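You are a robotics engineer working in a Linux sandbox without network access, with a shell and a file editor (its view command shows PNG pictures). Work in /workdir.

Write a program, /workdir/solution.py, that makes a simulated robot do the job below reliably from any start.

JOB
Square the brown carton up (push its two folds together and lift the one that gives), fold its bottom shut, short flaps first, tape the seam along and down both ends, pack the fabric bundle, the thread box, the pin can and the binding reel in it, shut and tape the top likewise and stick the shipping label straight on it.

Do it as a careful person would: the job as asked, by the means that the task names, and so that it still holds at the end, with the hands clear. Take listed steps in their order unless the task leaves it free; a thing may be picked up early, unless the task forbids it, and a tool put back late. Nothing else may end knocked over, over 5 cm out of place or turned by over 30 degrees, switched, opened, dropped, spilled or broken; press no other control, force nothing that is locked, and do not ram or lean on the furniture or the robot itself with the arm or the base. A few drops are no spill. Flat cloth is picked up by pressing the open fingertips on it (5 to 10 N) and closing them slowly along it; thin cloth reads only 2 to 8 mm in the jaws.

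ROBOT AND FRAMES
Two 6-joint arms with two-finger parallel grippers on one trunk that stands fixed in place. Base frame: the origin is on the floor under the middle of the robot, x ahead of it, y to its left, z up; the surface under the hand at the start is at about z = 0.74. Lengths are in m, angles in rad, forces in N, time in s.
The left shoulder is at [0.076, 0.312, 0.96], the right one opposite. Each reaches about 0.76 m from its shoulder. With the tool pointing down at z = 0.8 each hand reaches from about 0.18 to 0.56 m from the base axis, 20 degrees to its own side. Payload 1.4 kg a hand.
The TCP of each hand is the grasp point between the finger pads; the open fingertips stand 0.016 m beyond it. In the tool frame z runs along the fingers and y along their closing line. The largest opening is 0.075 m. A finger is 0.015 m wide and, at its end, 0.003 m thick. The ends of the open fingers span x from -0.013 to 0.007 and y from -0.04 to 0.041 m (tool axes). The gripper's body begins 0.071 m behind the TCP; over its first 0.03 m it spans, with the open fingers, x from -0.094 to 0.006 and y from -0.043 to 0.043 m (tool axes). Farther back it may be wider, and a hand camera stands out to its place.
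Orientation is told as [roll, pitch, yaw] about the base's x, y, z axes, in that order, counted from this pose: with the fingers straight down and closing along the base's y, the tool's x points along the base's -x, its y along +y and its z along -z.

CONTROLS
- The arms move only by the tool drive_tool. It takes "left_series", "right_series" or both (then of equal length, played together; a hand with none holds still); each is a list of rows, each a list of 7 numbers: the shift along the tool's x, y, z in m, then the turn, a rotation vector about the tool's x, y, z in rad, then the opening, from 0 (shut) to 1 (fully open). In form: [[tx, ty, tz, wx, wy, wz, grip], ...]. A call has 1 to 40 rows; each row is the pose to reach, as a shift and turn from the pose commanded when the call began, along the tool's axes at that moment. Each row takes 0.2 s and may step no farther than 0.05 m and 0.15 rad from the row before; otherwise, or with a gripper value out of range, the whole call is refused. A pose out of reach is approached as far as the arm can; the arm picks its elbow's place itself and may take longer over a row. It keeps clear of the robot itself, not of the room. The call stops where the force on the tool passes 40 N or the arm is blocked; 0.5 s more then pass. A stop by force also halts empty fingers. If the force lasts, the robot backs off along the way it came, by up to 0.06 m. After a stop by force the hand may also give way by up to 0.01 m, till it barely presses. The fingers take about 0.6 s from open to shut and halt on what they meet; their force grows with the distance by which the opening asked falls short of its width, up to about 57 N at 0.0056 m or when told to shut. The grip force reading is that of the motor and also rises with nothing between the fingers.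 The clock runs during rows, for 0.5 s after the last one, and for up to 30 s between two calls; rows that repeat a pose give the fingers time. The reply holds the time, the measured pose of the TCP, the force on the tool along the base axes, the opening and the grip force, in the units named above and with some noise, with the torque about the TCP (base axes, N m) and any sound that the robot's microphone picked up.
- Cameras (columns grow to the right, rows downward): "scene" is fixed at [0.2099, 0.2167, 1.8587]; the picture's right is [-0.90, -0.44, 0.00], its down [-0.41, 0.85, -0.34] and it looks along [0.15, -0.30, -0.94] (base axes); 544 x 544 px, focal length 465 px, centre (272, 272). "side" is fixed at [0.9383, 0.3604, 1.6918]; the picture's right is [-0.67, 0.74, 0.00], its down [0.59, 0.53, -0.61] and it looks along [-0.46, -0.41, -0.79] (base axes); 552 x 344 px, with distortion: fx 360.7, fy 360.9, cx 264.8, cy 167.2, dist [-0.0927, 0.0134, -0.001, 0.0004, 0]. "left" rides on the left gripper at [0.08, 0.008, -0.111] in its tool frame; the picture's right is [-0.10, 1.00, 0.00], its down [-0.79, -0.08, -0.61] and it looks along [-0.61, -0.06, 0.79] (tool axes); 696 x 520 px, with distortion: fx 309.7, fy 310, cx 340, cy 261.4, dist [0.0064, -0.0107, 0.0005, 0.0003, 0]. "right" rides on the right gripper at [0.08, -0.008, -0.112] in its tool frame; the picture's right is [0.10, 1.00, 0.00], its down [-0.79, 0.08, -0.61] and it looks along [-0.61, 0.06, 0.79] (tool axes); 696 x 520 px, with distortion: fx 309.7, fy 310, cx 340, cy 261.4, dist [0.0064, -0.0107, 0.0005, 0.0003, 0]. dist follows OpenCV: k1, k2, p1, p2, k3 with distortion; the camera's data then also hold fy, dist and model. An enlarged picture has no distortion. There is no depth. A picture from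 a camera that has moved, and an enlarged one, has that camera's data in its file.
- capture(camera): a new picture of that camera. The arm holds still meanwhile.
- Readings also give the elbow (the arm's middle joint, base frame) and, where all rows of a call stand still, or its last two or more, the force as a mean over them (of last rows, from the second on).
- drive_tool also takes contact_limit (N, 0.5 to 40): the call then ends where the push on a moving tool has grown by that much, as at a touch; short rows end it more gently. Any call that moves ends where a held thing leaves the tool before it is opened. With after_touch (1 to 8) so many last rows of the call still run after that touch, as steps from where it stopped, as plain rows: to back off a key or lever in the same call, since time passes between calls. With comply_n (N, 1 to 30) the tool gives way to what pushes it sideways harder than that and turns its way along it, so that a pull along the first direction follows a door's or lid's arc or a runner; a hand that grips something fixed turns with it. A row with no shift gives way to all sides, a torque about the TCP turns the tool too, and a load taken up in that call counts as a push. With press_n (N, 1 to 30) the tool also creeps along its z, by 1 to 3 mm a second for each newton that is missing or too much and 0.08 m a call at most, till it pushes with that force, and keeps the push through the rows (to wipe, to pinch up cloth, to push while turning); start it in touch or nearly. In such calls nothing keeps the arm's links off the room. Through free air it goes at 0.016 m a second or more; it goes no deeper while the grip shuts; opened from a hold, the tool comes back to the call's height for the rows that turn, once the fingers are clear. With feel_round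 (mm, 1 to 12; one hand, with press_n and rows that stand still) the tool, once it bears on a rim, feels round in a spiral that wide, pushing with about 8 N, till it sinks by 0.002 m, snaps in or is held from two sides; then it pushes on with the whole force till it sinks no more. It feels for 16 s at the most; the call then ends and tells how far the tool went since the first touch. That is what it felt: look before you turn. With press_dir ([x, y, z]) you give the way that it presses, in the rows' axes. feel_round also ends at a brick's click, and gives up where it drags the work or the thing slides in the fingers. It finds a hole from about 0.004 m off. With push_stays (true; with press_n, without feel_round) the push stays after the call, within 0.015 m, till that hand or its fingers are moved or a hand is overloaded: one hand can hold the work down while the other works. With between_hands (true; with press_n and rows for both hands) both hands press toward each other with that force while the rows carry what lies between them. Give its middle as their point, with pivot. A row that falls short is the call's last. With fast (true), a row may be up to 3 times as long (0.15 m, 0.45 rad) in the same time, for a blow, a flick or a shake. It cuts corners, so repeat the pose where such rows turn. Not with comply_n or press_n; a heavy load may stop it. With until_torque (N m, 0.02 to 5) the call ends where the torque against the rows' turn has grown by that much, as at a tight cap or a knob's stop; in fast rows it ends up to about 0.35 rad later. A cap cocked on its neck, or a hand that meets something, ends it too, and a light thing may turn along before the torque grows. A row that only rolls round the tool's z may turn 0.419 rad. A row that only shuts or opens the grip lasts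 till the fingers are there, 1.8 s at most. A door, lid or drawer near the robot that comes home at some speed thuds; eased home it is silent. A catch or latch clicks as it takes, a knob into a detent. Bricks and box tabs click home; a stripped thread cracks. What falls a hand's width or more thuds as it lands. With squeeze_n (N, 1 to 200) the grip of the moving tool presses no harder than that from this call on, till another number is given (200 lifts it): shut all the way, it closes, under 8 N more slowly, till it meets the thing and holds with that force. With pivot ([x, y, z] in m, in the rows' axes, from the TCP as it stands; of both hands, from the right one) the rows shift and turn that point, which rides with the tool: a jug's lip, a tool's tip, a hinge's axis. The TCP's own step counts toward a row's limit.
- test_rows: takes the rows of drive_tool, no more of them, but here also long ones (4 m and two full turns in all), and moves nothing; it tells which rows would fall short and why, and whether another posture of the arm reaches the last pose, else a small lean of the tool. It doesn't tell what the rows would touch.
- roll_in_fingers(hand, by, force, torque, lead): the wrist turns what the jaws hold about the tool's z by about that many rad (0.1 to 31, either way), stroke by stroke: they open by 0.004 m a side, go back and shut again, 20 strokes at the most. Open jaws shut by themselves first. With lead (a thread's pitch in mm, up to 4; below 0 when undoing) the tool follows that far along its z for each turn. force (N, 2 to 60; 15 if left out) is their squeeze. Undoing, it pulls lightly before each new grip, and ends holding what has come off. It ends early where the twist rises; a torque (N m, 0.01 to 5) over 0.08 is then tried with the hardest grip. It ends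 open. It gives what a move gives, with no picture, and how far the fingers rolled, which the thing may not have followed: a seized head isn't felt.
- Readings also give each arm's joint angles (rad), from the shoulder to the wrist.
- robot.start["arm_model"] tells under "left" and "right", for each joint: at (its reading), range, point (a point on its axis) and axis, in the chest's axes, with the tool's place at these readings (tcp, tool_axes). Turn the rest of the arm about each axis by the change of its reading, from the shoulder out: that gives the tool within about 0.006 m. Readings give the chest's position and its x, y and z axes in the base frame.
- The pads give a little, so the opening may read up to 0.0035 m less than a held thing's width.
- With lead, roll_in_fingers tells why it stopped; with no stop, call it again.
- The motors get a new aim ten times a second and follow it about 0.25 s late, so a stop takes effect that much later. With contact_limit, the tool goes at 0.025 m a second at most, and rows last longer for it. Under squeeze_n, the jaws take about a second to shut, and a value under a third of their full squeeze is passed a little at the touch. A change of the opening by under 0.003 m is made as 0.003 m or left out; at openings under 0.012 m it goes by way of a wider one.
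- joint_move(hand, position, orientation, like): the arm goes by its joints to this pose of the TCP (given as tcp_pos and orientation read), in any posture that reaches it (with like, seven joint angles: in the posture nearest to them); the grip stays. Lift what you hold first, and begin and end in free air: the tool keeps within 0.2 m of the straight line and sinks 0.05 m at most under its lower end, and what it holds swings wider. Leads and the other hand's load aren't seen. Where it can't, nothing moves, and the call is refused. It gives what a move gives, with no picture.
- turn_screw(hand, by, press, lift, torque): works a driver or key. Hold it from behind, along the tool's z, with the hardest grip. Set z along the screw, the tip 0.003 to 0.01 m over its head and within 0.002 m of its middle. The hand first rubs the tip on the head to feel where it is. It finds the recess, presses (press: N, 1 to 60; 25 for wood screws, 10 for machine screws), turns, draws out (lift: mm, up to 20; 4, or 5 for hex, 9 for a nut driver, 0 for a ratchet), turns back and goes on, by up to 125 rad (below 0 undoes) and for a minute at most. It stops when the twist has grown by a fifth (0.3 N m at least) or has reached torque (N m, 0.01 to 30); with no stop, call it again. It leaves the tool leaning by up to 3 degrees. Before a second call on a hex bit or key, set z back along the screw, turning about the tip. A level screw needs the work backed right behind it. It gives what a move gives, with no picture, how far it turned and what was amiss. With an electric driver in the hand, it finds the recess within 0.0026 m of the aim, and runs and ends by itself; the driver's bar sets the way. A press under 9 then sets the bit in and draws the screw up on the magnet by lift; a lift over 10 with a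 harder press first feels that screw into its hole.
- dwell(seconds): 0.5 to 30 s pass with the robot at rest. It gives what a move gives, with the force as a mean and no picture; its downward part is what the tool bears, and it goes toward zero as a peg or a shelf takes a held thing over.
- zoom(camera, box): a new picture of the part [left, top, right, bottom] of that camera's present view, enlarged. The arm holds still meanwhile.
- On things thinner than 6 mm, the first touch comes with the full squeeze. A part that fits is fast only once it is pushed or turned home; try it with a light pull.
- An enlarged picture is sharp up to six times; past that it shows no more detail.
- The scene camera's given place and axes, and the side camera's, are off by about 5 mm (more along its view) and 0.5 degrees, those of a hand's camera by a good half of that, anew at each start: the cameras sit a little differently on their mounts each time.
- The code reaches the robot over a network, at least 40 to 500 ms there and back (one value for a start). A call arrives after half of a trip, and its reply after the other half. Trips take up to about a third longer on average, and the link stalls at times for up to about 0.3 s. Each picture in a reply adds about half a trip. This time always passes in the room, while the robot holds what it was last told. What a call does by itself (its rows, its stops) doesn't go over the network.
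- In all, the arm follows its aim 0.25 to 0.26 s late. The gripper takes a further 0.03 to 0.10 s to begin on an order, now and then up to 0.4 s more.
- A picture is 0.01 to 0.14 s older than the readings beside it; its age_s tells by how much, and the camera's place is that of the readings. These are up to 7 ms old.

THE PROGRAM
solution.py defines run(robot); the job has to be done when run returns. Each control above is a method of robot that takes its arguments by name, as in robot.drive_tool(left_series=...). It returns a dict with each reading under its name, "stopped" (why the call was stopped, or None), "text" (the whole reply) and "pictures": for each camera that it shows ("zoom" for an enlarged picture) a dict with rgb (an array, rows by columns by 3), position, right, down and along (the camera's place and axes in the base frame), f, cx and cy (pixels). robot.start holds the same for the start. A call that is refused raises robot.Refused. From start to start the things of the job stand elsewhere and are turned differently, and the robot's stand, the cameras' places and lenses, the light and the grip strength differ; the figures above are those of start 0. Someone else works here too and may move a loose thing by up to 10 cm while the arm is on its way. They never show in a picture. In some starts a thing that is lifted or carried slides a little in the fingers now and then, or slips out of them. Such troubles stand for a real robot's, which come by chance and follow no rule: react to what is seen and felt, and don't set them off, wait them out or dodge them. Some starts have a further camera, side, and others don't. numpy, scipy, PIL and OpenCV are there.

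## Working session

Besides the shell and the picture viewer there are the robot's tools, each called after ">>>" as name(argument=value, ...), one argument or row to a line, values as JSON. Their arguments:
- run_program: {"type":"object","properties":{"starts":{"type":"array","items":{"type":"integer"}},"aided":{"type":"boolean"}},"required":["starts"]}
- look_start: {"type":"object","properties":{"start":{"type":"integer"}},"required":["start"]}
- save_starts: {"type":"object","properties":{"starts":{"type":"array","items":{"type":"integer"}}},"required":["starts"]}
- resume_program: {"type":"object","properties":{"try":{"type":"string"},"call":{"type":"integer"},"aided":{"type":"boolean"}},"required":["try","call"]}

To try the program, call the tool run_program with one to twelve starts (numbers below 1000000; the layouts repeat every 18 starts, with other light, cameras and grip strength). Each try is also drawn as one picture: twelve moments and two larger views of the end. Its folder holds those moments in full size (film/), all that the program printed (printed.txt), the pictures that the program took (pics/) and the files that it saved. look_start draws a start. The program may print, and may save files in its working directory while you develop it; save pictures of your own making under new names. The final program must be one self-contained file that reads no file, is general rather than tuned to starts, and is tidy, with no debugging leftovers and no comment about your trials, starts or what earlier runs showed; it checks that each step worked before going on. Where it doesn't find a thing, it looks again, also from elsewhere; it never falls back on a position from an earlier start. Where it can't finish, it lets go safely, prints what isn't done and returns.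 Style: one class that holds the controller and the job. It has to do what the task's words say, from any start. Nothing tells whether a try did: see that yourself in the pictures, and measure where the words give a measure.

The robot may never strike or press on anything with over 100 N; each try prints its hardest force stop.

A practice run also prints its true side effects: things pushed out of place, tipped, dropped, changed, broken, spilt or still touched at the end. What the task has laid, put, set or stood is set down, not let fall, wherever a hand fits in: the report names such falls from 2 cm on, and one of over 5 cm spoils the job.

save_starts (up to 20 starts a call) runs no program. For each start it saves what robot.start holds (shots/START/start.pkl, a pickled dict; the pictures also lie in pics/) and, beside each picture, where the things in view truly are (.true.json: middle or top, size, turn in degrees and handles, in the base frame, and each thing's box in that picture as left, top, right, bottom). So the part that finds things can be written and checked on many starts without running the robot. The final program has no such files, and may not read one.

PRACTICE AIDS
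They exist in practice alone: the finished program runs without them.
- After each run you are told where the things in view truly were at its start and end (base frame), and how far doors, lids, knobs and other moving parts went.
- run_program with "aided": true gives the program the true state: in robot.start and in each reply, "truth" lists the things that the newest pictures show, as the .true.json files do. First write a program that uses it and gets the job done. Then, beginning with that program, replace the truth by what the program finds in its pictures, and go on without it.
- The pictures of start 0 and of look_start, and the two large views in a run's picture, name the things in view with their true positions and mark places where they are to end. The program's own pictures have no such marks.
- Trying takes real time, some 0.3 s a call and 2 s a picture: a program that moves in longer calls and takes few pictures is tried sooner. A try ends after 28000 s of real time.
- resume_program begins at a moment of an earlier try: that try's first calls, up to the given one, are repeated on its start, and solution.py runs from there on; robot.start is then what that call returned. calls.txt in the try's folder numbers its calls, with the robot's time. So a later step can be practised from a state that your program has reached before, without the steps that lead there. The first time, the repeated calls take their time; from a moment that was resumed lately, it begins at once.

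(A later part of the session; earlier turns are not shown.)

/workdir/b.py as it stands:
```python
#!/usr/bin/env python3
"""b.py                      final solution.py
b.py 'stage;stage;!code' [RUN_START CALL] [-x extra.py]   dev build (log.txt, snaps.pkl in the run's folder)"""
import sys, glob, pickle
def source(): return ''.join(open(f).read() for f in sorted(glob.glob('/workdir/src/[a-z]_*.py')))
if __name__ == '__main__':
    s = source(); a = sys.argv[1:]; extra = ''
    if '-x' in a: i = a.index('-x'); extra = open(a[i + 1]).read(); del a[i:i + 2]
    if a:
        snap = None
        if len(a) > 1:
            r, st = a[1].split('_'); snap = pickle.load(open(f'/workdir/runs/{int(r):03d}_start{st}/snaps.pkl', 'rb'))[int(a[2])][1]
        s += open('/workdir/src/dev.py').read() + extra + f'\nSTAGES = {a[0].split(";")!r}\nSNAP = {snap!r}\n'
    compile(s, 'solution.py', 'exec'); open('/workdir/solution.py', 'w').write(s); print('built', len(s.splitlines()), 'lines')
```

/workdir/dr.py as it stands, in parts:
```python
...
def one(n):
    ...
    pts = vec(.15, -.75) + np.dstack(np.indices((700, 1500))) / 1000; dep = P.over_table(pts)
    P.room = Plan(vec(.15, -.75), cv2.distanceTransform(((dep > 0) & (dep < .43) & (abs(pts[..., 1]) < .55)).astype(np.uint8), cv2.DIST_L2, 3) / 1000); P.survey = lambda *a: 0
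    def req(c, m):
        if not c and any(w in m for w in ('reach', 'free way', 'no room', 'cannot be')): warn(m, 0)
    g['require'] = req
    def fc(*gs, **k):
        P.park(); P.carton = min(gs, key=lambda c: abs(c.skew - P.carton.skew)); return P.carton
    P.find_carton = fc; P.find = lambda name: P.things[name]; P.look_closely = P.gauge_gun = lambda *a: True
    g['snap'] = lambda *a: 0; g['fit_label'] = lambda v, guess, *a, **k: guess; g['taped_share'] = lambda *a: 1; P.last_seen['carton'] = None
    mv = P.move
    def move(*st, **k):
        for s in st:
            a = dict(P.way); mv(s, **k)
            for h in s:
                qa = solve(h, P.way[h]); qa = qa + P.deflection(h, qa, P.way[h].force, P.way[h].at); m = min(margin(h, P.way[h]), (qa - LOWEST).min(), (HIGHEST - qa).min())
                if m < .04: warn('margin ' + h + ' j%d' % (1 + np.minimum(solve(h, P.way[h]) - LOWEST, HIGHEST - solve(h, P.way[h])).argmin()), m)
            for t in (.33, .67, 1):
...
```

```bash
cd /workdir && cat src/e_job.py
```

```text
    # ------------------------------------------------------------ loose things

    def room_round(self, posts):
        """How far cylinders stay from the table's edge and from what is no part of the job."""
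        return (sample(self.room.image, (posts[:, :2] - self.room.corner)[:, ::-1] * 1000) - posts[:, 3]).min()

    def comfort(self, name, pose, grasp, posts):
        """How well a grasp on a thing can be reached, up to 1; below 0 it cannot."""
        way = on(pose, grasp)
        reach = margin(HANDLER[name], way, shifted(way, Z * HOVER)) / .15
        if reach < 0:
            return -np.inf
        balls = hand_balls(way, way.grip)
        return min(reach, post_gap(balls, posts) / .01, ((balls[:, 2] - balls[:, 3]).min() - TABLE) / .004, 1)

    def best_grasp(self, name, grasps):
        posts = self.posts(name)
        return max(((self.comfort(name, self.things[name], grasp, posts), grasp) for grasp in grasps),
                   key=lambda pair: pair[0])

    def kept_free(self):
        return np.vstack([self.zone, carried(self.gun_spot, POSTS[GUN] + vec(0, 0, 0, .015))])

    def best_spot(self, name, grasp, *ignored):
        """A free place outside the work zone to set a thing down, and to take it from for its use."""
        posts, grasps = self.posts(name, *ignored), working_grasps(name)
        taken = np.vstack([posts, self.zone if name == GUN else self.kept_free()])
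        items, spots = self.posts(name, 'carton'), []
        for x, y, yaw in itertools.product(np.arange(.3, .68, .02), np.arange(.1, .74, .02) * SIDE[HANDLER[name]],
                                           range(0, 360, 10 if name == GUN else 30)):
            spot = lying(x, y, yaw)
            covered = carried(spot, POSTS[name])
            free = min(self.room_round(covered), level_gap(covered, taken), .025) / .025
            if free > 0 and (free := min(free, self.comfort(name, spot, grasp, posts))) > 0:
                free = min(free, max(self.comfort(name, spot, later, posts) for later in grasps[::1 + len(grasps) // 6]))
                if free > 0:
                    spots.append((free + 5 * min(level_gap(covered, items), .04) - abs(y) / 3, spot))
        require(spots, f'there is no room for the {name}')
        return max(spots, key=lambda pair: pair[0])[1]

    def pick(self, name, grasps):
        """Lifts a thing that has just been found."""
        hand, width = HANDLER[name], HANDLE_WIDTH if name == GUN else ITEMS[name][1]
        comfort, grasp = self.best_grasp(name, grasps)
        require(comfort > -.5, f'the {name} cannot be grasped where it lies')
        for _ in range(3):
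            self.travel(**{hand: shifted(on(self.things[name], grasp), Z * HOVER)})
            if self.look_closely(hand, name) < .009:
                break
        way = on(self.things[name], grasp)
        self.go(hand, shifted(way, Z * HOVER * .8), way, step=.012)
        self.grip([hand], 0, 200 if name == GUN else 12)
        require(abs(self.opening(hand) - width + .003) < .009, f'the jaws have missed the {name}')
        self.taken_from[hand] = self.things.pop(name)
        held = on(inverse(self.taken_from[hand]), self.pose(hand))
        self.load[hand] = name, shifted(grasp, grasp.R @ ((held.p - grasp.p) @ grasp.R * vec(1, 0, 1)))
        self.go(hand, shifted(way, Z * HOVER, grip=0), step=.012)

    def gauge_gun(self):
        """Corrects the grasp on the gun by how far it is seen to have slid and sagged in the jaws."""
        grasp = self.load['right'][1]
        offset = hub_offset(on(grasp, on(inverse(self.pose('right')), self.hand_view('right'))))
        require(offset is not None and norm(offset) < .03, 'the tape gun sits badly in the jaws')
        pivot = place(grasp, TIP_TO_TCP) - X * offset[0]
        R = rotation(Y * offset[2] / (GUN_HUB - pivot)[0])
        self.load['right'] = GUN, on(Pose(GUN_HUB - R @ (GUN_HUB + offset), R), grasp)

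    def put(self, hand, spot):
        """Sets what a hand carries down on the table."""
        name, grasp = self.load[hand]
        way = on(spot, grasp)._replace(grip=0)
        self.travel(**{hand: shifted(way, Z * HOVER)})
        self.go(hand, way, step=.01)
        self.load[hand], self.things[name] = None, spot
        self.go(hand, way)
        self.grip([hand], grasp.grip)
        self.go(hand, shifted(self.way[hand], Z * HOVER))

    def drag(self, start, goal, spots):
        """Slides a thing to a goal with the back of a fingertip on each of these spots of it."""
        def spot(hand, share):
            return place(between(start, goal, share), spots[hand])

        def pads(share, height, down, pull=0):
            return {hand: pad(hand, spot(hand, share) + Z * height,
                              np.tanh((spot(hand, 1) - spot(hand, 0)) / .01) * pull - Z * down) for hand in spots}

        self.travel(**pads(0, .03, 0))
        self.move(pads(0, 0, 0), pads(0, 0, 4), *[pads(share / 4, 0, 4, 2.2) for share in range(1, 5)],
                  pads(1, 0, 4), step=.01)
        self.move(pads(1, .03, 0))

    def pull_clear(self, name):
        """Slides an item that lies too far out, or too near to something, to where it can be grasped."""
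        def merit(goal):
            path = np.vstack([carried(between(item, goal, share / 4), POSTS[name]) for share in range(1, 5)])
            if level_gap(path, others) < leeway or self.room_round(path) < 0:
                return -np.inf
            comfort = max(self.comfort(name, goal, grasp, others) for grasp in moving_grasps(name))
            return max(comfort, -5) + .3 * (level_gap(path[-3:], self.zone) > .01) - 3 * norm(goal.p - item.p)

        item, others = self.things[name], self.posts(name, 'carton' if self.carton.skew < 3 else None)
        leeway = min(level_gap(carried(item, POSTS[name]), others) - .003, .005)
        goal = max((on(item, lying(far * cos(angle), far * sin(angle), 0, 0))
                    for far in (.04, .07, .1, .13) for angle in range(0, 360, 15)), key=merit)
        self.drag(item, goal, {HANDLER[name]: Z * ITEMS[name][2]})
        self.things[name] = goal
        self.park()

    def relocate(self, name):
        """Moves a thing out of the work zone, to where it lies well for its use."""
        self.find(name)
        comfort, grasp = self.best_grasp(name, moving_grasps(name))
        if comfort < .3 and name in ITEMS:
            return self.pull_clear(name)
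        spot = self.best_spot(name, grasp)
        self.pick(name, [grasp])
        self.put(HANDLER[name], spot)
        self.park()

    def fetch(self, name):
        """Lifts a thing with a grasp that suits its use."""
        for _ in range(4):
            self.find(name)
            if self.best_grasp(name, working_grasps(name))[0] > .3:
                break
            self.relocate(name)
        self.pick(name, working_grasps(name))

    # ------------------------------------------------------------ the job

    def plan_zone(self):
        """Chooses where to open the carton and where to work on it, clear of the label's feeder."""
        feeder = carried(self.things[LABEL], POSTS[LABEL])
        sheet = np.array([(x, y, 0, .025) for x in np.linspace(-.103, .103, 6) for y in np.linspace(-.163, .163, 9)])
        hands = np.array([(0, .24, 0, .05), (0, -.22, 0, .05), (.06, -.23, 0, .05)])
        tumble = np.array([(x, y, 0, .04) for x in (-.04, .03, .1) for y in (-.07, 0, .07)])
        start = lying(*self.carton.p[:2], heading(self.carton))
        leeway = .02 - min(level_gap(carried(start, sheet), feeder), .015)

        def swept(flat):
            return np.vstack([carried(between(start, flat, share / 6), sheet) for share in range(7)])

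        def merit(flat):
            free = min(level_gap(carried(flat, sheet), feeder), level_gap(swept(flat), feeder) + leeway,
                       post_gap(hand_balls(poke(flat, .19, 0), .5), feeder) + .005,
                       self.over_table(carried(flat, hands)).min() - .03)
            return min(free, .02) * 10 - norm((flat.p[:2] - (.48, .01)) * (2, 1))

        def bench_merit(bench):
            crease = solve('left', long_pinch(standing(*bench.p[:2], CREASE_YAW, down=SHUT), FAR, 84))
            free = min(level_gap(carried(bench, tumble), feeder), post_gap(arm_balls('left', crease, 0), feeder) + .005)
            return min(free, .025) * 10 + bench.p[1]

        self.flat_spot = max((lying(x, y, 0) for x in np.arange(.43, .51, .01) for y in np.arange(-.11, .06, .01)),
                             key=merit)
        self.bench = max((lying(.455, y, 0) for y in np.arange(-.11, -.015, .01)), key=bench_merit)
        self.zone = np.vstack([(*self.bench.p, .19), carried(self.flat_spot, hands), swept(self.flat_spot)])

    def make_room(self):
        self.survey([*ITEMS, GUN])
        self.plan_zone()
        self.gun_spot = self.best_spot(GUN, self.best_grasp(GUN, moving_grasps(GUN))[1], *ITEMS)
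        for name in [*ITEMS] * 3:
            if level_gap(carried(self.things[name], POSTS[name]), self.kept_free()) < -.005:
                self.relocate(name)
                self.find(name)
        self.relocate(GUN)
        self.gun_spot = self.things[GUN]

    def slide_carton(self, goal, spots):
        for slack in (1, 1, 1.2, 1.5):
            self.find_carton(self.carton)
            if max(norm(self.carton.p - goal.p) / .018, abs(heading(self.carton) - heading(goal)) / 5) < slack:
                return
            self.drag(self.carton, goal, spots)
            self.carton = goal
        raise RuntimeError('the carton does not slide into place')

    def open_carton(self):
        """Pushes the two folds together and lifts the left one till the walls give."""
        def touching(height):
            return {'left': poke(flat, half + .009, height), 'right': shifted(stop(flat, -half - .015), Z * height)}

        def contact(hand):
            return place(on(inverse(flat), self.pose(hand)), X * .007 * (hand == 'left'))

        def push(lift, newtons):
            across = vec(0, np.sqrt((2 * half - .004) ** 2 - lift ** 2), lift)
            force = -unit(across) * newtons
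            self.move({'left': poke(flat, fold + across[1], floor + lift - .004, force=force),
                       'right': stop(flat, fold, force=vec(0, -force[1], -8))}, step=.008)
            return norm(contact('left') - contact('right'))

        self.slide_carton(on_its_side(*self.flat_spot.p[:2], 0, 2),
                          {hand: vec(.004, .12 * SIDE[hand], 0) for hand in SIDE})
        flat, half = lying(*self.carton.p[:2], heading(self.carton)), HALF_LENGTH + HALF_WIDTH
        self.travel(**touching(.04))
        self.move(touching(.008), touching(-.015), step=.01)
        floor, fold = contact('left')[2], contact('right')[1]
        push(0, 1)
        length = push(0, 8)
        require(abs(length - 2 * half) < .012, 'the fingers are not on the folds')
        gave = any(push(*step) < length - .012 for step in ((.03, 10), (.06, 15), (.09, 20), (.12, 20), (.15, 22), (.18, 26)))
        if not gave:
            push(.06, 12)
            push(0, 4)
        require(gave, 'the folds do not give')
        self.move(*[opened(flat, fold, *step) for step in ((40, 10), (60, 9), (80, 7), (100, 5))], step=.01)
        self.move(*[opened(flat, fold, *step) for step in ((80, 2), (60, 1), (45, 0), (30, 0))], step=.012)
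        self.both(lambda hand: shifted(self.way[hand], vec(0, .025 * SIDE[hand], .04), force=ZERO))
        self.carton = on_its_side(*flat.p[:2], heading(self.carton), 38)
        self.find_carton(*sheared(self.carton, -36, -24, -12, 0, 12))
        require(self.carton.skew > 18, 'the carton has fallen flat again')

    def stand_up(self, goal):
        """Swings the lying carton upright by its upper flap."""
        def merit(choice):
            hand, ways = choice
            free = min(post_gap(arm_balls(hand, solve(hand, way), .7), self.posts('carton')) for way in ways[:2])
            return min(margin(hand, *ways), free * 10, .15)

        hand, ways = max(((hand, raising(hand, self.carton, goal, lean, along)) for hand in ('right', 'left')
                          for lean in (33, 22, 45) for along in (-.06 * cos(goal.skew), 0, -.06)), key=merit)
        self.travel(**{hand: ways[0]})
        self.go(hand, ways[1], step=.015)
        self.hold_card([hand])
        self.go(hand, *ways[2:-1])
        self.carton = goal
        self.grip([hand], .65)
        self.go(hand, ways[-1])

    def hold_card(self, hands):
        self.grip(hands, 0)
        require(all(.0008 < self.opening(hand) < .007 for hand in hands), 'the jaws have missed a flap')

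    def before_bench(self, skew):
        """The upright carton a little nearer than the bench, as far as the table's edge allows."""
        x, y, _ = self.bench.p
        return standing(x - np.clip(self.over_table(self.bench.p) - .075, .012, .032), y, 0, skew)

    def erect(self):
        """Stands the opened carton on its top flaps."""
        if not upright(self.carton):
            self.stand_up(standing(*self.bench.p[:2], 0, self.carton.skew + 8))
            self.find_carton(*sheared(self.carton, -10, 0, 10))

    def square(self):
        """Bends the walls well beyond square, since they spring back."""
        def pinches(carton, height=0):
            return lambda hand: above(hand, squaring_pinch(hand, carton), height)

        self.erect()
        self.travel(**{hand: pinches(self.carton, .07)(hand)._replace(grip=.6) for hand in SIDE})
        self.both(pinches(self.carton), step=.015)
        self.hold_card(SIDE)
        self.both(*[pinches(self.before_bench(skew), .005) for skew in (90, 120, 152)])
        self.carton = standing(*self.bench.p[:2], 0)
        self.both(pinches(self.before_bench(90), .005), pinches(self.carton, .015), pinches(self.carton))
        self.grip(SIDE, .5)
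        self.both(pinches(self.carton, .07))
        self.find_carton(*sheared(self.carton, -45, -30, -15, -5))
        require(self.carton.skew > 76, 'the carton does not stay square')

    def fold_short_flaps(self):
        """Pushes both short flaps in at once, as far beyond level as there is room."""
        def pushes(angle, push=0, gap=0):
            return lambda hand: short_push(hand, carton, angle, push, gap)

        carton = self.carton
        last = 142 if carton.down == OPEN else 122
        self.travel(**{hand: pushes(0, gap=.025)(hand) for hand in SIDE})
        self.both(pushes(0), pushes(15, 3), pushes(35, 6), step=.01)
        if any(norm(self.pose(hand).p - self.way[hand].p) > .026 for hand in SIDE):
            self.both(pushes(0, gap=.025))
            raise RuntimeError('a short flap is caught')
        self.both(pushes(60, 6), pushes(90, 5), pushes(110, 4), pushes(last, 4), step=.01)
        self.both(pushes(110), pushes(85), pushes(60), pushes(40, gap=.02), step=.015)
        self.carton = carton._replace(skew=90, up=(0, last / 2, 0, last / 2))
        self.find_carton(self.carton)

    def pinch_long_flap(self, wall):
        way = long_pinch(self.carton, wall, 0)._replace(grip=.6)
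        if wall == FAR:
            way = pitched(way, hinge(self.carton, wall).R[:, 1], 10)
        self.travel(left=backed(way, .06))
        self.go('left', way, step=.015)
        self.hold_card(['left'])

    def carry_by_flap(self, wall, angle, yaw):
        """Slides the carton by its pinched flap to the middle of the bench and turns it to this yaw."""
        start = self.carton
        self.carton = standing(*self.bench.p[:2], yaw, 90, start.up, start.down)
        self.go('left', *[long_pinch(start._replace(**between(start, self.carton, share / 3)._asdict()), wall, angle)
                          for share in (1, 2, 3)], step=.01)

    def crease_long_flap(self, wall, first, last):
        self.go('left', *[long_pinch(self.carton, wall, angle, 2 + angle / 14)
                          for angle in np.linspace(first, last, 6)[1:]], step=.01)
        self.go('left', long_pinch(self.carton, wall, 62, 2), long_pinch(self.carton, wall, 45), step=.012)

    def release_long_flap(self, near_angle):
        self.grip(['left'], .3)
        self.go('left', backed(self.way['left'], .06))
        self.carton = self.carton._replace(up=(near_angle, 85, 40, 85))
        self.find_carton(self.carton)

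    def fold_far_flap(self):
        """Starts the far long flap over the short ones, which the right hand holds down."""
        self.travel(right=short_hold(self.carton, .07))
        self.go('right', short_hold(self.carton, .03), short_hold(self.carton, -.013, 3), step=.01)
        self.pinch_long_flap(FAR)
        self.go('left', *[long_pinch(self.carton, FAR, angle, 2) for angle in (25, 40, 55)], step=.01)
        self.grip(['right'], .1)
        self.go('right', *[shifted(short_hold(self.carton, z), Y * y, grip=.1) for y, z in ((0, .03), (-.02, .1))])
        self.park('right')
        self.carry_by_flap(FAR, 55, CREASE_YAW)
        self.crease_long_flap(FAR, 55, 84)
        self.release_long_flap(0)

    def fold_near_flap(self):
        self.pinch_long_flap(NEAR)
        self.carry_by_flap(NEAR, 0, 18)
        self.crease_long_flap(NEAR, 0, 84)
        self.carry_by_flap(NEAR, 45, SEAM_YAW)
        self.release_long_flap(40)

    def press_long_flaps(self):
        """Pushes both long flaps level at once, so that they stay low enough for one hand to span them."""
        def pushes(*angle_push_and_gap):
            return {hand: long_push(hand, self.carton, *angle_push_and_gap) for hand in SIDE}

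        self.travel(**pushes(18, 0, .015))
        self.move(pushes(25), pushes(50, 2), pushes(70, 5), pushes(91, 7), step=.008)
        self.move(pushes(65, 1), pushes(45), pushes(30, 0, .015), step=.012)
        self.carton = self.carton._replace(up=(47, 85, 47, 85))
        self.find_carton(self.carton)

    def roll(self, *points):
        """Takes the gun's roller through points: y, z, tilt, and its push ahead and down."""
        self.go('right', *[rolling(self.carton, self.load['right'][1], y, z, tilt, vec(0, ahead, -down))
                           for y, z, tilt, ahead, down in points], step=.006)
        roller, goal = (place(pose, self.way['right'].at) for pose in (self.pose('right'), self.way['right']))
        require(norm(roller - goal) < .06, 'the tape gun is held up')
        return place(inverse(rim(self.carton)), roller)

    def hold_seam(self):
        self.travel(left=seam_hold(self.carton, .075))
        self.go('left', *[seam_hold(self.carton, *step) for step in ((.035, 0), (.02, 4), (.004, 8), (.004, 20))],
                step=.008)
        require(abs(self.pose('left').p[2] - self.way['left'].p[2]) < .012, 'the long flaps do not lie level')

    def start_tape(self):
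        """Rolls tape up the right end and on to the middle of the seam."""
        self.travel(right=rolling(self.carton, self.load['right'][1], -ON_END - .035, -.05, 0))
        self.gauge_gun()
        x, y, _ = self.roll((-ON_END - .03, -.05, 0, 0, 0), (-ON_END, -.05, 0, 0, 0), (-ON_END, -.05, 0, 6.5, 0))
        require(abs(y + ON_END) < .015, "the roller is not on the carton's end")
        self.carton = shifted(self.carton, self.carton.R @ vec(-x, y + ON_END, 0))
        self.roll((-ON_END, -.004, 0, 6.5, 0))
        require(any(self.roll((-ON_END, z, 0, 2.5, 0))[1] > .018 - ON_END for z in np.arange(.014, .05, .006)),
                'the roller does not get over the edge')
        z = self.roll((.025 - ON_END, ON_TOP, 0, 1, 1), (.025 - ON_END, ON_TOP, 0, 1, 7), (-.02, ON_TOP, 0, .4, 8))[2]
        require(abs(z - ON_TOP) < .014, 'the roller is not on the seam')
        self.load['right'] = GUN, shifted(self.load['right'][1], X * (ON_TOP - z))

    def end_tape(self):
        """Rolls tape along the rest of the seam and down the left end."""
        carton = self.carton
        self.go('left', seam_hold(carton, .006), seam_hold(carton, .04), step=.01)
        self.go('left', brace(carton, .03), by_joints=True)
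        self.go('left', brace(carton, .004), brace(carton, .004, 18), step=.008)
        self.roll((.04, ON_TOP, 28, .4, 8), (ON_END - .03, ON_TOP, 55, .4, 6.5))
        self.roll((ON_END - .012, ON_TOP, 55, 0, 2), (ON_END + .002, .003, 55, 0, .5))
        self.roll((ON_END, -.008, 55, -2, .5), (ON_END, -.012, 55, -6, .5))
        y = self.roll((ON_END, -.06, 55, -6, .5))[1]
        require(abs(y - ON_END) < .015, "the roller is not on the carton's end")

    def cut_tape(self):
        """Tilts the gun till its blade bites, and takes both hands off the carton."""
        self.sounds = ''
        for tilt in (34, 26, 18):
            if 'snap' not in self.sounds:
                self.roll((ON_END + .003, -.062, tilt, -6, .5))
        self.roll((ON_END + .003, -.06, 35, 0, 0), (ON_END + .03, -.055, 40, 0, 0))
        self.go('right', rolling(self.carton, self.load['right'][1], ON_END + .03, .05, 45))
        self.go('left', brace(self.carton, .004), brace(self.carton, .04)._replace(grip=.3), step=.006)
        self.carton = self.carton._replace(up=SHUT)
        self.park('left')

    def tape(self):
        self.fetch(GUN)
        self.hold_seam()
        self.start_tape()
        self.end_tape()
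        self.cut_tape()
        self.put('right', self.gun_spot)
        self.find_carton(self.carton)
        require(taped_share(self.last_seen['carton'], self.carton) > .9, 'the tape does not cover the seam')

    def straighten(self, yaw):
        """Turns the shut carton back across the bench."""
        goal = standing(*self.bench.p[:2], yaw, 90, SHUT, self.carton.down)
        self.slide_carton(goal, {hand: vec(.05 * side, .078 * side, HALF_HEIGHT + CARD) for hand, side in SIDE.items()})

    def lay_on_side(self):
        """Lifts the carton between two fingertips and rolls it on to its far wall."""
        def squeezes(*where):
            return {hand: squeeze(hand, frame, *where) for hand in SIDE}

        self.straighten(0)
        upright, frame = self.carton, lying(*self.carton.p[:2], heading(self.carton))
        self.travel(**squeezes(-.035, .125, 35, 0, .03))
        self.move(squeezes(-.035, .125, 35, 0), squeezes(-.035, .125, 35, 7), step=.01)
        self.move(*[squeezes(*where, 7) for where in ((-.03, .15, 42), (-.01, .185, 68), (.01, .18, 97))], step=.005)
        self.move(squeezes(.01, .16, 97, 7), squeezes(.02, .118, 100, 7), step=.006)
        self.move(squeezes(.02, .119, 100, 0), squeezes(.02, .122, 97, 0, .04), step=.01)
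        self.carton = on_its_side(*place(frame, X * .02)[:2], heading(upright), 90, SHUT)
        on_side = self.find_carton(self.carton)
        self.find_carton(upright)
        require(taped_share(self.last_seen['carton'], self.carton) < .5, 'the carton has not swung over')
        self.carton = on_side

    def on_its_bottom(self):
        """Finds the carton, whose outline is the same on its side as on its bottom, and tells which it is."""
        middle, yaw = place(self.find_carton(self.carton), Z * FLAP / 2), heading(self.carton)
        if gapes(self.last_seen['carton'], middle):
            return upright(self.find_carton(standing(*middle[:2], yaw, down=SHUT)))
        return upright(self.find_carton(on_its_side(middle[0] + FLAP / 2, middle[1], yaw, 90, SHUT)))

    def stand_on_bottom(self):
        if not self.on_its_bottom():
            self.stand_up(standing(*self.bench.p[:2], 0, down=SHUT))
            require(self.on_its_bottom(), 'the carton does not stand on its bottom')

    def pack(self, name):
        """Sets an item down in its corner of the carton."""
        hand = HANDLER[name]
        self.fetch(name)
        ways = lowering(self.carton, *self.load[hand])
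        try:
            self.travel(**{hand: ways[0]})
            self.go(hand, *ways[1:], step=.012)
        except RuntimeError:
            if self.load[hand] or norm((self.pose(hand).p - self.carton.p)[:2]) > .12:
                raise
            self.go(hand, ways[0])  # it slipped over the opening, so it may lie inside
            self.find_carton(self.carton)
            return require(not self.note(name, self.overview(), *WORKTOP), f'the {name} fell beside the carton')
        require(self.pose(hand).p[2] < rim(self.carton).p[2] - .015, f'the {name} does not go into the carton')
        self.load[hand] = None
        self.grip([hand], (ITEMS[name][1] + .008) / JAWS)
        self.go(hand, *ways[-2::-1])
        self.find_carton(self.carton)

    def take_label(self):
        """Pinches the end that stands out from the feeder and peels the label off."""
        label = shifted(self.find(LABEL), Z * LABEL_HEIGHT)
        self.travel(left=label_pinch(label, .05, .035)._replace(grip=.4))
        label = fit_label(self.hand_view('left'), label, height_spread=.02)
        require(label, 'the label is not where it was seen')
        self.go('left', label_pinch(label, .04), label_pinch(label), step=.01)
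        self.grip(['left'], 0)
        self.load['left'] = LABEL, label_pinch(lying(0, 0, 0, 0))._replace(R=pointing(X, -Y))
        self.go('left', label_pinch(label, -.01, .04), label_pinch(label, -.014, .11), step=.008)

    def label_spot(self):
        return on(rim(self.carton), lying(-.037, 0, -90, CARD))

    def lay_label(self):
        """Lays the label along the near flap, and lets go of it while the right hand holds it down."""
        self.straighten(LABEL_YAW)
        if not self.load['left']:
            self.take_label()
        spot, grasp = self.label_spot(), self.load['left'][1]
        self.travel(left=laying(spot, grasp, 42, .02))
        label = fit_label(self.close_up(spot.p, .15), on(self.pose('left'), inverse(grasp)), LABEL_DROOP)
        self.load['left'] = None
        require(label, 'the label is not in the jaws')
        grasp = on(inverse(label), Way(*self.pose('left')))
        self.go('left', *[laying(spot, grasp, *step) for step in ((42, .01), (42, 0), (20, 0), (0, 0))], step=.005)
        self.travel(right=stamp(spot, LABEL_THIRD, .03))
        self.go('right', *stamps(spot, LABEL_THIRD, .008)[:-2], step=.01)
        self.go('left', shifted(self.way['left'], Z * .004, grip=.15))
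        self.go('left', shifted(self.way['left'], spot.R @ vec(-.04, 0, .002)), step=.005)
        self.move({'left': shifted(self.way['left'], Z * .04), 'right': stamp(spot, .008, .03)})
        self.park('left')

    def press_label(self):
        spot = self.label_spot()
        self.travel(right=stamp(spot, 0, .03))
        self.go('right', *stamps(spot, -.01, -.029, -.047, .027, .047), stamp(spot, .047, .04), step=.012)
        self.find_carton(self.carton)
        spot = self.label_spot()
        label = fit_label(self.close_up(spot.p, .15), spot)
        require(label and label.R[:, 0] @ spot.R[:, 0] > cos(5), 'the label does not lie straight on the carton')

    def let_go(self):
        """Takes both hands off what they touch, sets down what they carry, and parks them."""
        busy = [hand for hand in ('right', 'left') if norm(self.pose(hand).p - parked(hand).p) > .05]
        if busy:
            self.move({hand: Way(*self.pose(hand), None if self.load[hand] else min(self.opening(hand) / JAWS + .2, 1))
                       for hand in busy})
        for hand in busy:
            way = self.way[hand]
            self.go(hand, above(hand, way, .05) if self.load[hand] else eased(hand, backed(way, .06)))
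        for hand, load in self.load.items():
            if load and load[0] != LABEL:
                self.put(hand, self.taken_from[hand])
        self.park()

    def look_again(self):
        """Finds the carton after a mishap, in which it may have sheared, risen or fallen."""
        if carton := self.carton:
            others = [lie(*carton.p[:2], heading(carton), skew)
                      for lie in (standing, on_its_side) for skew in (25, 45, 65, 85) if shears(carton)]
            self.find_carton(carton, *others)

    def attempt(self, step, *arguments):
        """Does a step; when it fails, lets go, looks at the carton again and begins the step anew."""
        for tries_left in (3, 2, 1, 0):
            try:
                if tries_left < 3:
                    self.let_go()
                    self.look_again()
                return step(*arguments)
            except (RuntimeError, self.robot.Refused):
                if not tries_left:
                    raise

    def work(self):
        shut = [(self.fold_short_flaps,), (self.fold_far_flap,), (self.fold_near_flap,), (self.press_long_flaps,)]
        job = {'square the carton up': [(self.map_table,), (self.calibrate,), (self.map_table,), (self.map_room,),
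                                        (self.make_room,), (self.open_carton,), (self.erect,), (self.square,)],
               'fold its bottom shut': shut,
               'tape its bottom': [(self.tape,)],
               'pack it': [(self.lay_on_side,), (self.stand_on_bottom,), *[(self.pack, name) for name in ITEMS]],
               'shut its top': shut,
               'tape its top': [(self.tape,)],
               'stick the label on': [(self.lay_label,), (self.press_label,)]}
        try:
            for part, steps in list(job.items()):
                for step in steps:
                    self.attempt(*step)
                del job[part]
        except (RuntimeError, self.robot.Refused) as trouble:
            print(f'Stopped, as {trouble}. Still to do: {", ".join(job)}.')
            with contextlib.suppress(RuntimeError, self.robot.Refused):
                self.let_go()
```

```bash
cd /workdir && export OMP_NUM_THREADS=1
sed -i "s/g\['snap'\] = lambda \*a: 0;/g['snap'] = lambda *a: 0; P.on_its_bottom = lambda: upright(P.carton);/" dr.py && Q=-q python3 dr.py '!job(self,"make_room")' 2 5 10 12 15 && python3 b.py '!job(self)' && python3 -c "import ast;ast.parse(open('solution.py').read())" && cat src/dev.py
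```

```text
2: 1075s end_tape/roll arms 0.018; pack/travel arms 0.011; pack arms -0.038; pack/grip arms -0.026
5: 1024s end_tape/roll arms 0.018; pack/travel arms 0.011; pack arms -0.038; pack/grip arms -0.026
10: 1053s end_tape/roll arms 0.018; pack/travel arms 0.011; pack arms -0.038; pack/grip arms -0.026
12: 1044s end_tape/roll arms 0.018; pack/travel arms 0.011; pack arms -0.038; pack/grip arms -0.026
15: 1082s relocate/pick feeder left 0.011; pick/grip feeder left 0.011; open_carton/push margin left j6 0.035; erect/stand_up margin left j3 0.039; end_tape/roll arms 0.016; pack/travel arms -0.014; pack arms -0.014; pack/grip arms 0.005
built 1957 lines


# ================= dev harness
import pickle, base64, zlib, traceback, time, sys
np.set_printoptions(precision=3, suppress=True, linewidth=200)
LOG = []; TRUTH = {}; N = [0]
def log(*a): LOG.append(' '.join(str(x) for x in a))
def mm(v): return '[' + ' '.join(str(int(round(x * 1000))) for x in v) + ']'
def true_carton():
    t = TRUTH; k = 'brown carton'
    if not all(n in t for n in (k, k + ' back wall')): return ''
    f, b = (vec(*t[k + n]['centre']) for n in ('', ' back wall'))
    flaps = ' '.join(w[0] + e[0] + f"{t[n]['now']:.0f}" for e in ('bottom', 'top') for w in ('left', 'right', 'front', 'back') if (n := f'{k} {w} {e} flap') in t and abs(t[n]['now']) > 2.5)
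    return f"C{mm((f + b) / 2)} y{(t[k]['yaw'] + 180) % 180 - 90:.0f} t{t[k]['tilt']} s{180 - t[k + ' back wall']['now']:.0f} {flaps}"
def wrap(name, after):
    f = getattr(Packer, name, None)
    def g(self, *a, **k):
        t = time.process_time(); r = f(self, *a, **k); after(self, r, time.process_time() - t, *a, **k); return r
    if f: setattr(Packer, name, g)
def after_call(self, r, dt, control, **k):
    N[0] += 1; TRUTH.update({t['name']: t for t in r.get('truth', [])})
    if control in ('drive_tool', 'joint_move', 'dwell'):
        fr = [f.name for f in traceback.extract_stack() if f.name not in ('g', 'after_call', 'play', 'move', 'go', 'both', '<genexpr>', '<lambda>')][-1]
        s = ''
        for h in SIDE:
            if h + '_series' in k or k.get('hand') == h:
                p = self.pose(h); w = self.way[h]
                s += f" {h[0]}{mm(p.p + p.R @ w.at)} e{mm(p.p + p.R @ w.at - w.p - w.R @ w.at)} r{np.degrees(norm(rotation_vector(p.R @ w.R.T))):.0f} o{self.opening(h) * 1000:.1f}"
        notes = [l[:110] for l in r.get('text', '').splitlines() if any(w in l for w in ('out of reach', 'leant', 'heard', 'left the'))]
        log(N[0], fr, s, true_carton(), *notes, r.get('stopped') or '')
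wrap('call', after_call)
wrap('find_carton', lambda self, c, dt, *a, **k: log(N[0], f'  SEEN C{mm(c.p)} y{heading(c):.1f} s{c.skew:.1f} up{c.up} fit {FIT[0]:.2f} true', true_carton(), f'{dt:.0f}s'))
def after_note(self, r, dt, name, *a, **k):
    t = TRUTH.get('red tape gun' if name == GUN else name)
    p = r and (on(r, lying(.030, .018, 0, 0)).p if name == GUN else r.p)
    log(N[0], '  SEEN', name, r and f'{mm(p[:2])} y{bearing(r.R[:, 0]):.0f}', t and f"true {mm(t['centre'])} y{t['yaw']} t{t['tilt']}")
wrap('note', after_note)
wrap('calibrate', lambda self, r, dt: log('  CAL', *[f'{np.degrees(o[:6]).round(1)}{mm(o[6:])}' for o in self.arm_error.values()], self.scene_error, f'{dt:.0f}s'))
wrap('sighting', lambda self, r, dt, *a: LOG.__setitem__(-1, LOG[-1] + f' |{r and len(r[0])}'))
wrap('best_spot', lambda self, r, dt, name, *a: log('  SPOT', name, mm(r.p[:2]), f'{bearing(r.R[:, 0]):.0f} {dt:.0f}s'))
wrap('plan_zone', lambda self, r, dt: log('  ZONE flat', mm(self.flat_spot.p[:2]), 'bench', mm(self.bench.p[:2]), 'edge', np.round(self.edge, 3)))
wrap('roll', lambda self, r, dt, *a: LOG.__setitem__(-1, LOG[-1] + f' ROLLER {mm(r)}'))
def after_room(self, r, dt):
    from PIL import Image
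    Image.fromarray((np.minimum(self.room.image, .03) / .03 * 150 + 100 * (self.room.image > 0)).astype(np.uint8)[::-2, ::-2]).save('room.png')
wrap('map_room', after_room)
def look(self, cam, p, half):
    v = view_of(self.robot.capture(camera=cam)['pictures'][cam]); N[0] += 1; c = project(v, np.array(p)); r = half * v.focal[0] / norm(v.p - p); h, w = v.image.shape[:2]
    self.call('zoom', camera=cam, box=[int(max(c[0] - r * w / h, 0)), int(max(c[1] - r, 0)), int(min(c[0] + r * w / h, w)), int(min(c[1] + r, h))])
FIT = [0]; _fit = fit_carton; _like = likeness
def fit_carton(*a):
    r = _fit(*a); FIT[0] = r[1]; return r
def likeness(*a):
    r = _like(*a); log(N[0], f'  like {r[0]:.2f} {mm(r[1])}'); return r
_hub = hub_offset; _tape = taped_share
def taped_share(*a):
    r = _tape(*a); log(N[0], f'  taped {r:.2f}'); return r
def hub_offset(v):
    r = _hub(v); log(N[0], '  hub', r if r is None else (r * 1000).round(1)); return r
_fl = fit_label
def fit_label(v, g, *a, **k):
    r = _fl(v, g, *a, **k); t = TRUTH.get(LABEL)
    if traceback.extract_stack()[-2].name != 'detect_label': log(N[0], '  labelfit', r and (mm(r.p), mm(on(inverse(g), r).p), round(float(bearing(on(inverse(g), r).R[:, 0])), 1)), t and f"true {mm(t['centre'])} y{t['yaw']} z{mm(t['foot_top_z'])}")
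    return r
def plain(v):
    if isinstance(v, tuple) and hasattr(v, '_fields'):
        return ('@' + type(v).__name__, [plain(x) for x in (v._replace(image=v.image.shape) if isinstance(v, View) else v)])
    if isinstance(v, dict): return {k: plain(x) for k, x in v.items() if k != 'pictures'}
    if isinstance(v, (list, tuple)): return type(v)(plain(x) for x in v)
    if isinstance(v, np.ndarray): return ('@a', v.shape, (np.minimum(v, .1) * 1000).astype(np.uint8).tobytes()) if v.size > 50000 else ('@l', v.tolist())
    return v.item() if isinstance(v, np.generic) else v
def fancy(v):
    if isinstance(v, tuple) and v and isinstance(v[0], str) and v[0][0] == '@':
        if v[0] == '@l': return np.array(v[1])
        if v[0] == '@a': return np.frombuffer(v[2], np.uint8).reshape(v[1]) / 1000
        r = globals()[v[0][1:]](*[fancy(x) for x in v[1]])
        return r._replace(image=np.zeros(r.image, np.float32)) if v[0] == '@View' else r
    if isinstance(v, dict): return {k: fancy(x) for k, x in v.items()}
    return type(v)(fancy(x) for x in v) if isinstance(v, (list, tuple)) else v
SNAPS = {}
def snap(self, name):
    SNAPS[N[0]] = (name, base64.b64encode(zlib.compress(pickle.dumps((N[0], TRUTH, plain({k: v for k, v in self.__dict__.items() if k != 'robot'}))), 9)))
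    log(f'== {name} @{N[0]}')
_att = Packer.attempt
def attempt(self, step, *a):
    def logged(*a):
        snap(self, step.__name__ + ''.join(f'({x!r})' for x in a))
        try: return step(*a)
        except Exception as e: log('FAILED', repr(e)); print(step.__name__, N[0], str(e)[:70]); raise
    if SKIP[0]:
        if SKIP[0][0] == step.__name__ and (len(SKIP[0]) == 1 or a == SKIP[0][1:]): SKIP[1] -= 1
        if SKIP[1]: return
        SKIP[0] = None
    if step.__name__ == STOP[0]: raise StopIteration
    return _att(self, logged, *a)
Packer.attempt = attempt; SKIP = [None, 1]; STOP = [None]
def job(self, first=None, nth=1, stop=None):
    SKIP[:] = (first,) if isinstance(first, str) else first, nth; STOP[0] = stop
    try: self.work()
    except StopIteration: pass
def run(robot):
    if SNAP:
        self = Packer.__new__(Packer); N[0], t, d = pickle.loads(zlib.decompress(base64.b64decode(SNAP))); TRUTH.update(t)
        self.__dict__.update(fancy(d)); self.robot = robot; self.call('capture', camera='scene')
    else: self = Packer(robot)
    try:
        for name in STAGES:
            snap(self, name); exec('self.' + name + '()' * (name[-1] != ')') if not name.startswith('!') else name[1:], globals(), {'self': self})
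        snap(self, 'end')
    except Exception as e:
        log('FAILED', repr(e), '' if isinstance(e, RuntimeError) else traceback.format_exc()); print(LOG[-1][:100]); snap(self, 'failed')
    open('log.txt', 'w').write('\n'.join(LOG) + '\n'); pickle.dump(SNAPS, open('snaps.pkl', 'wb'))
```

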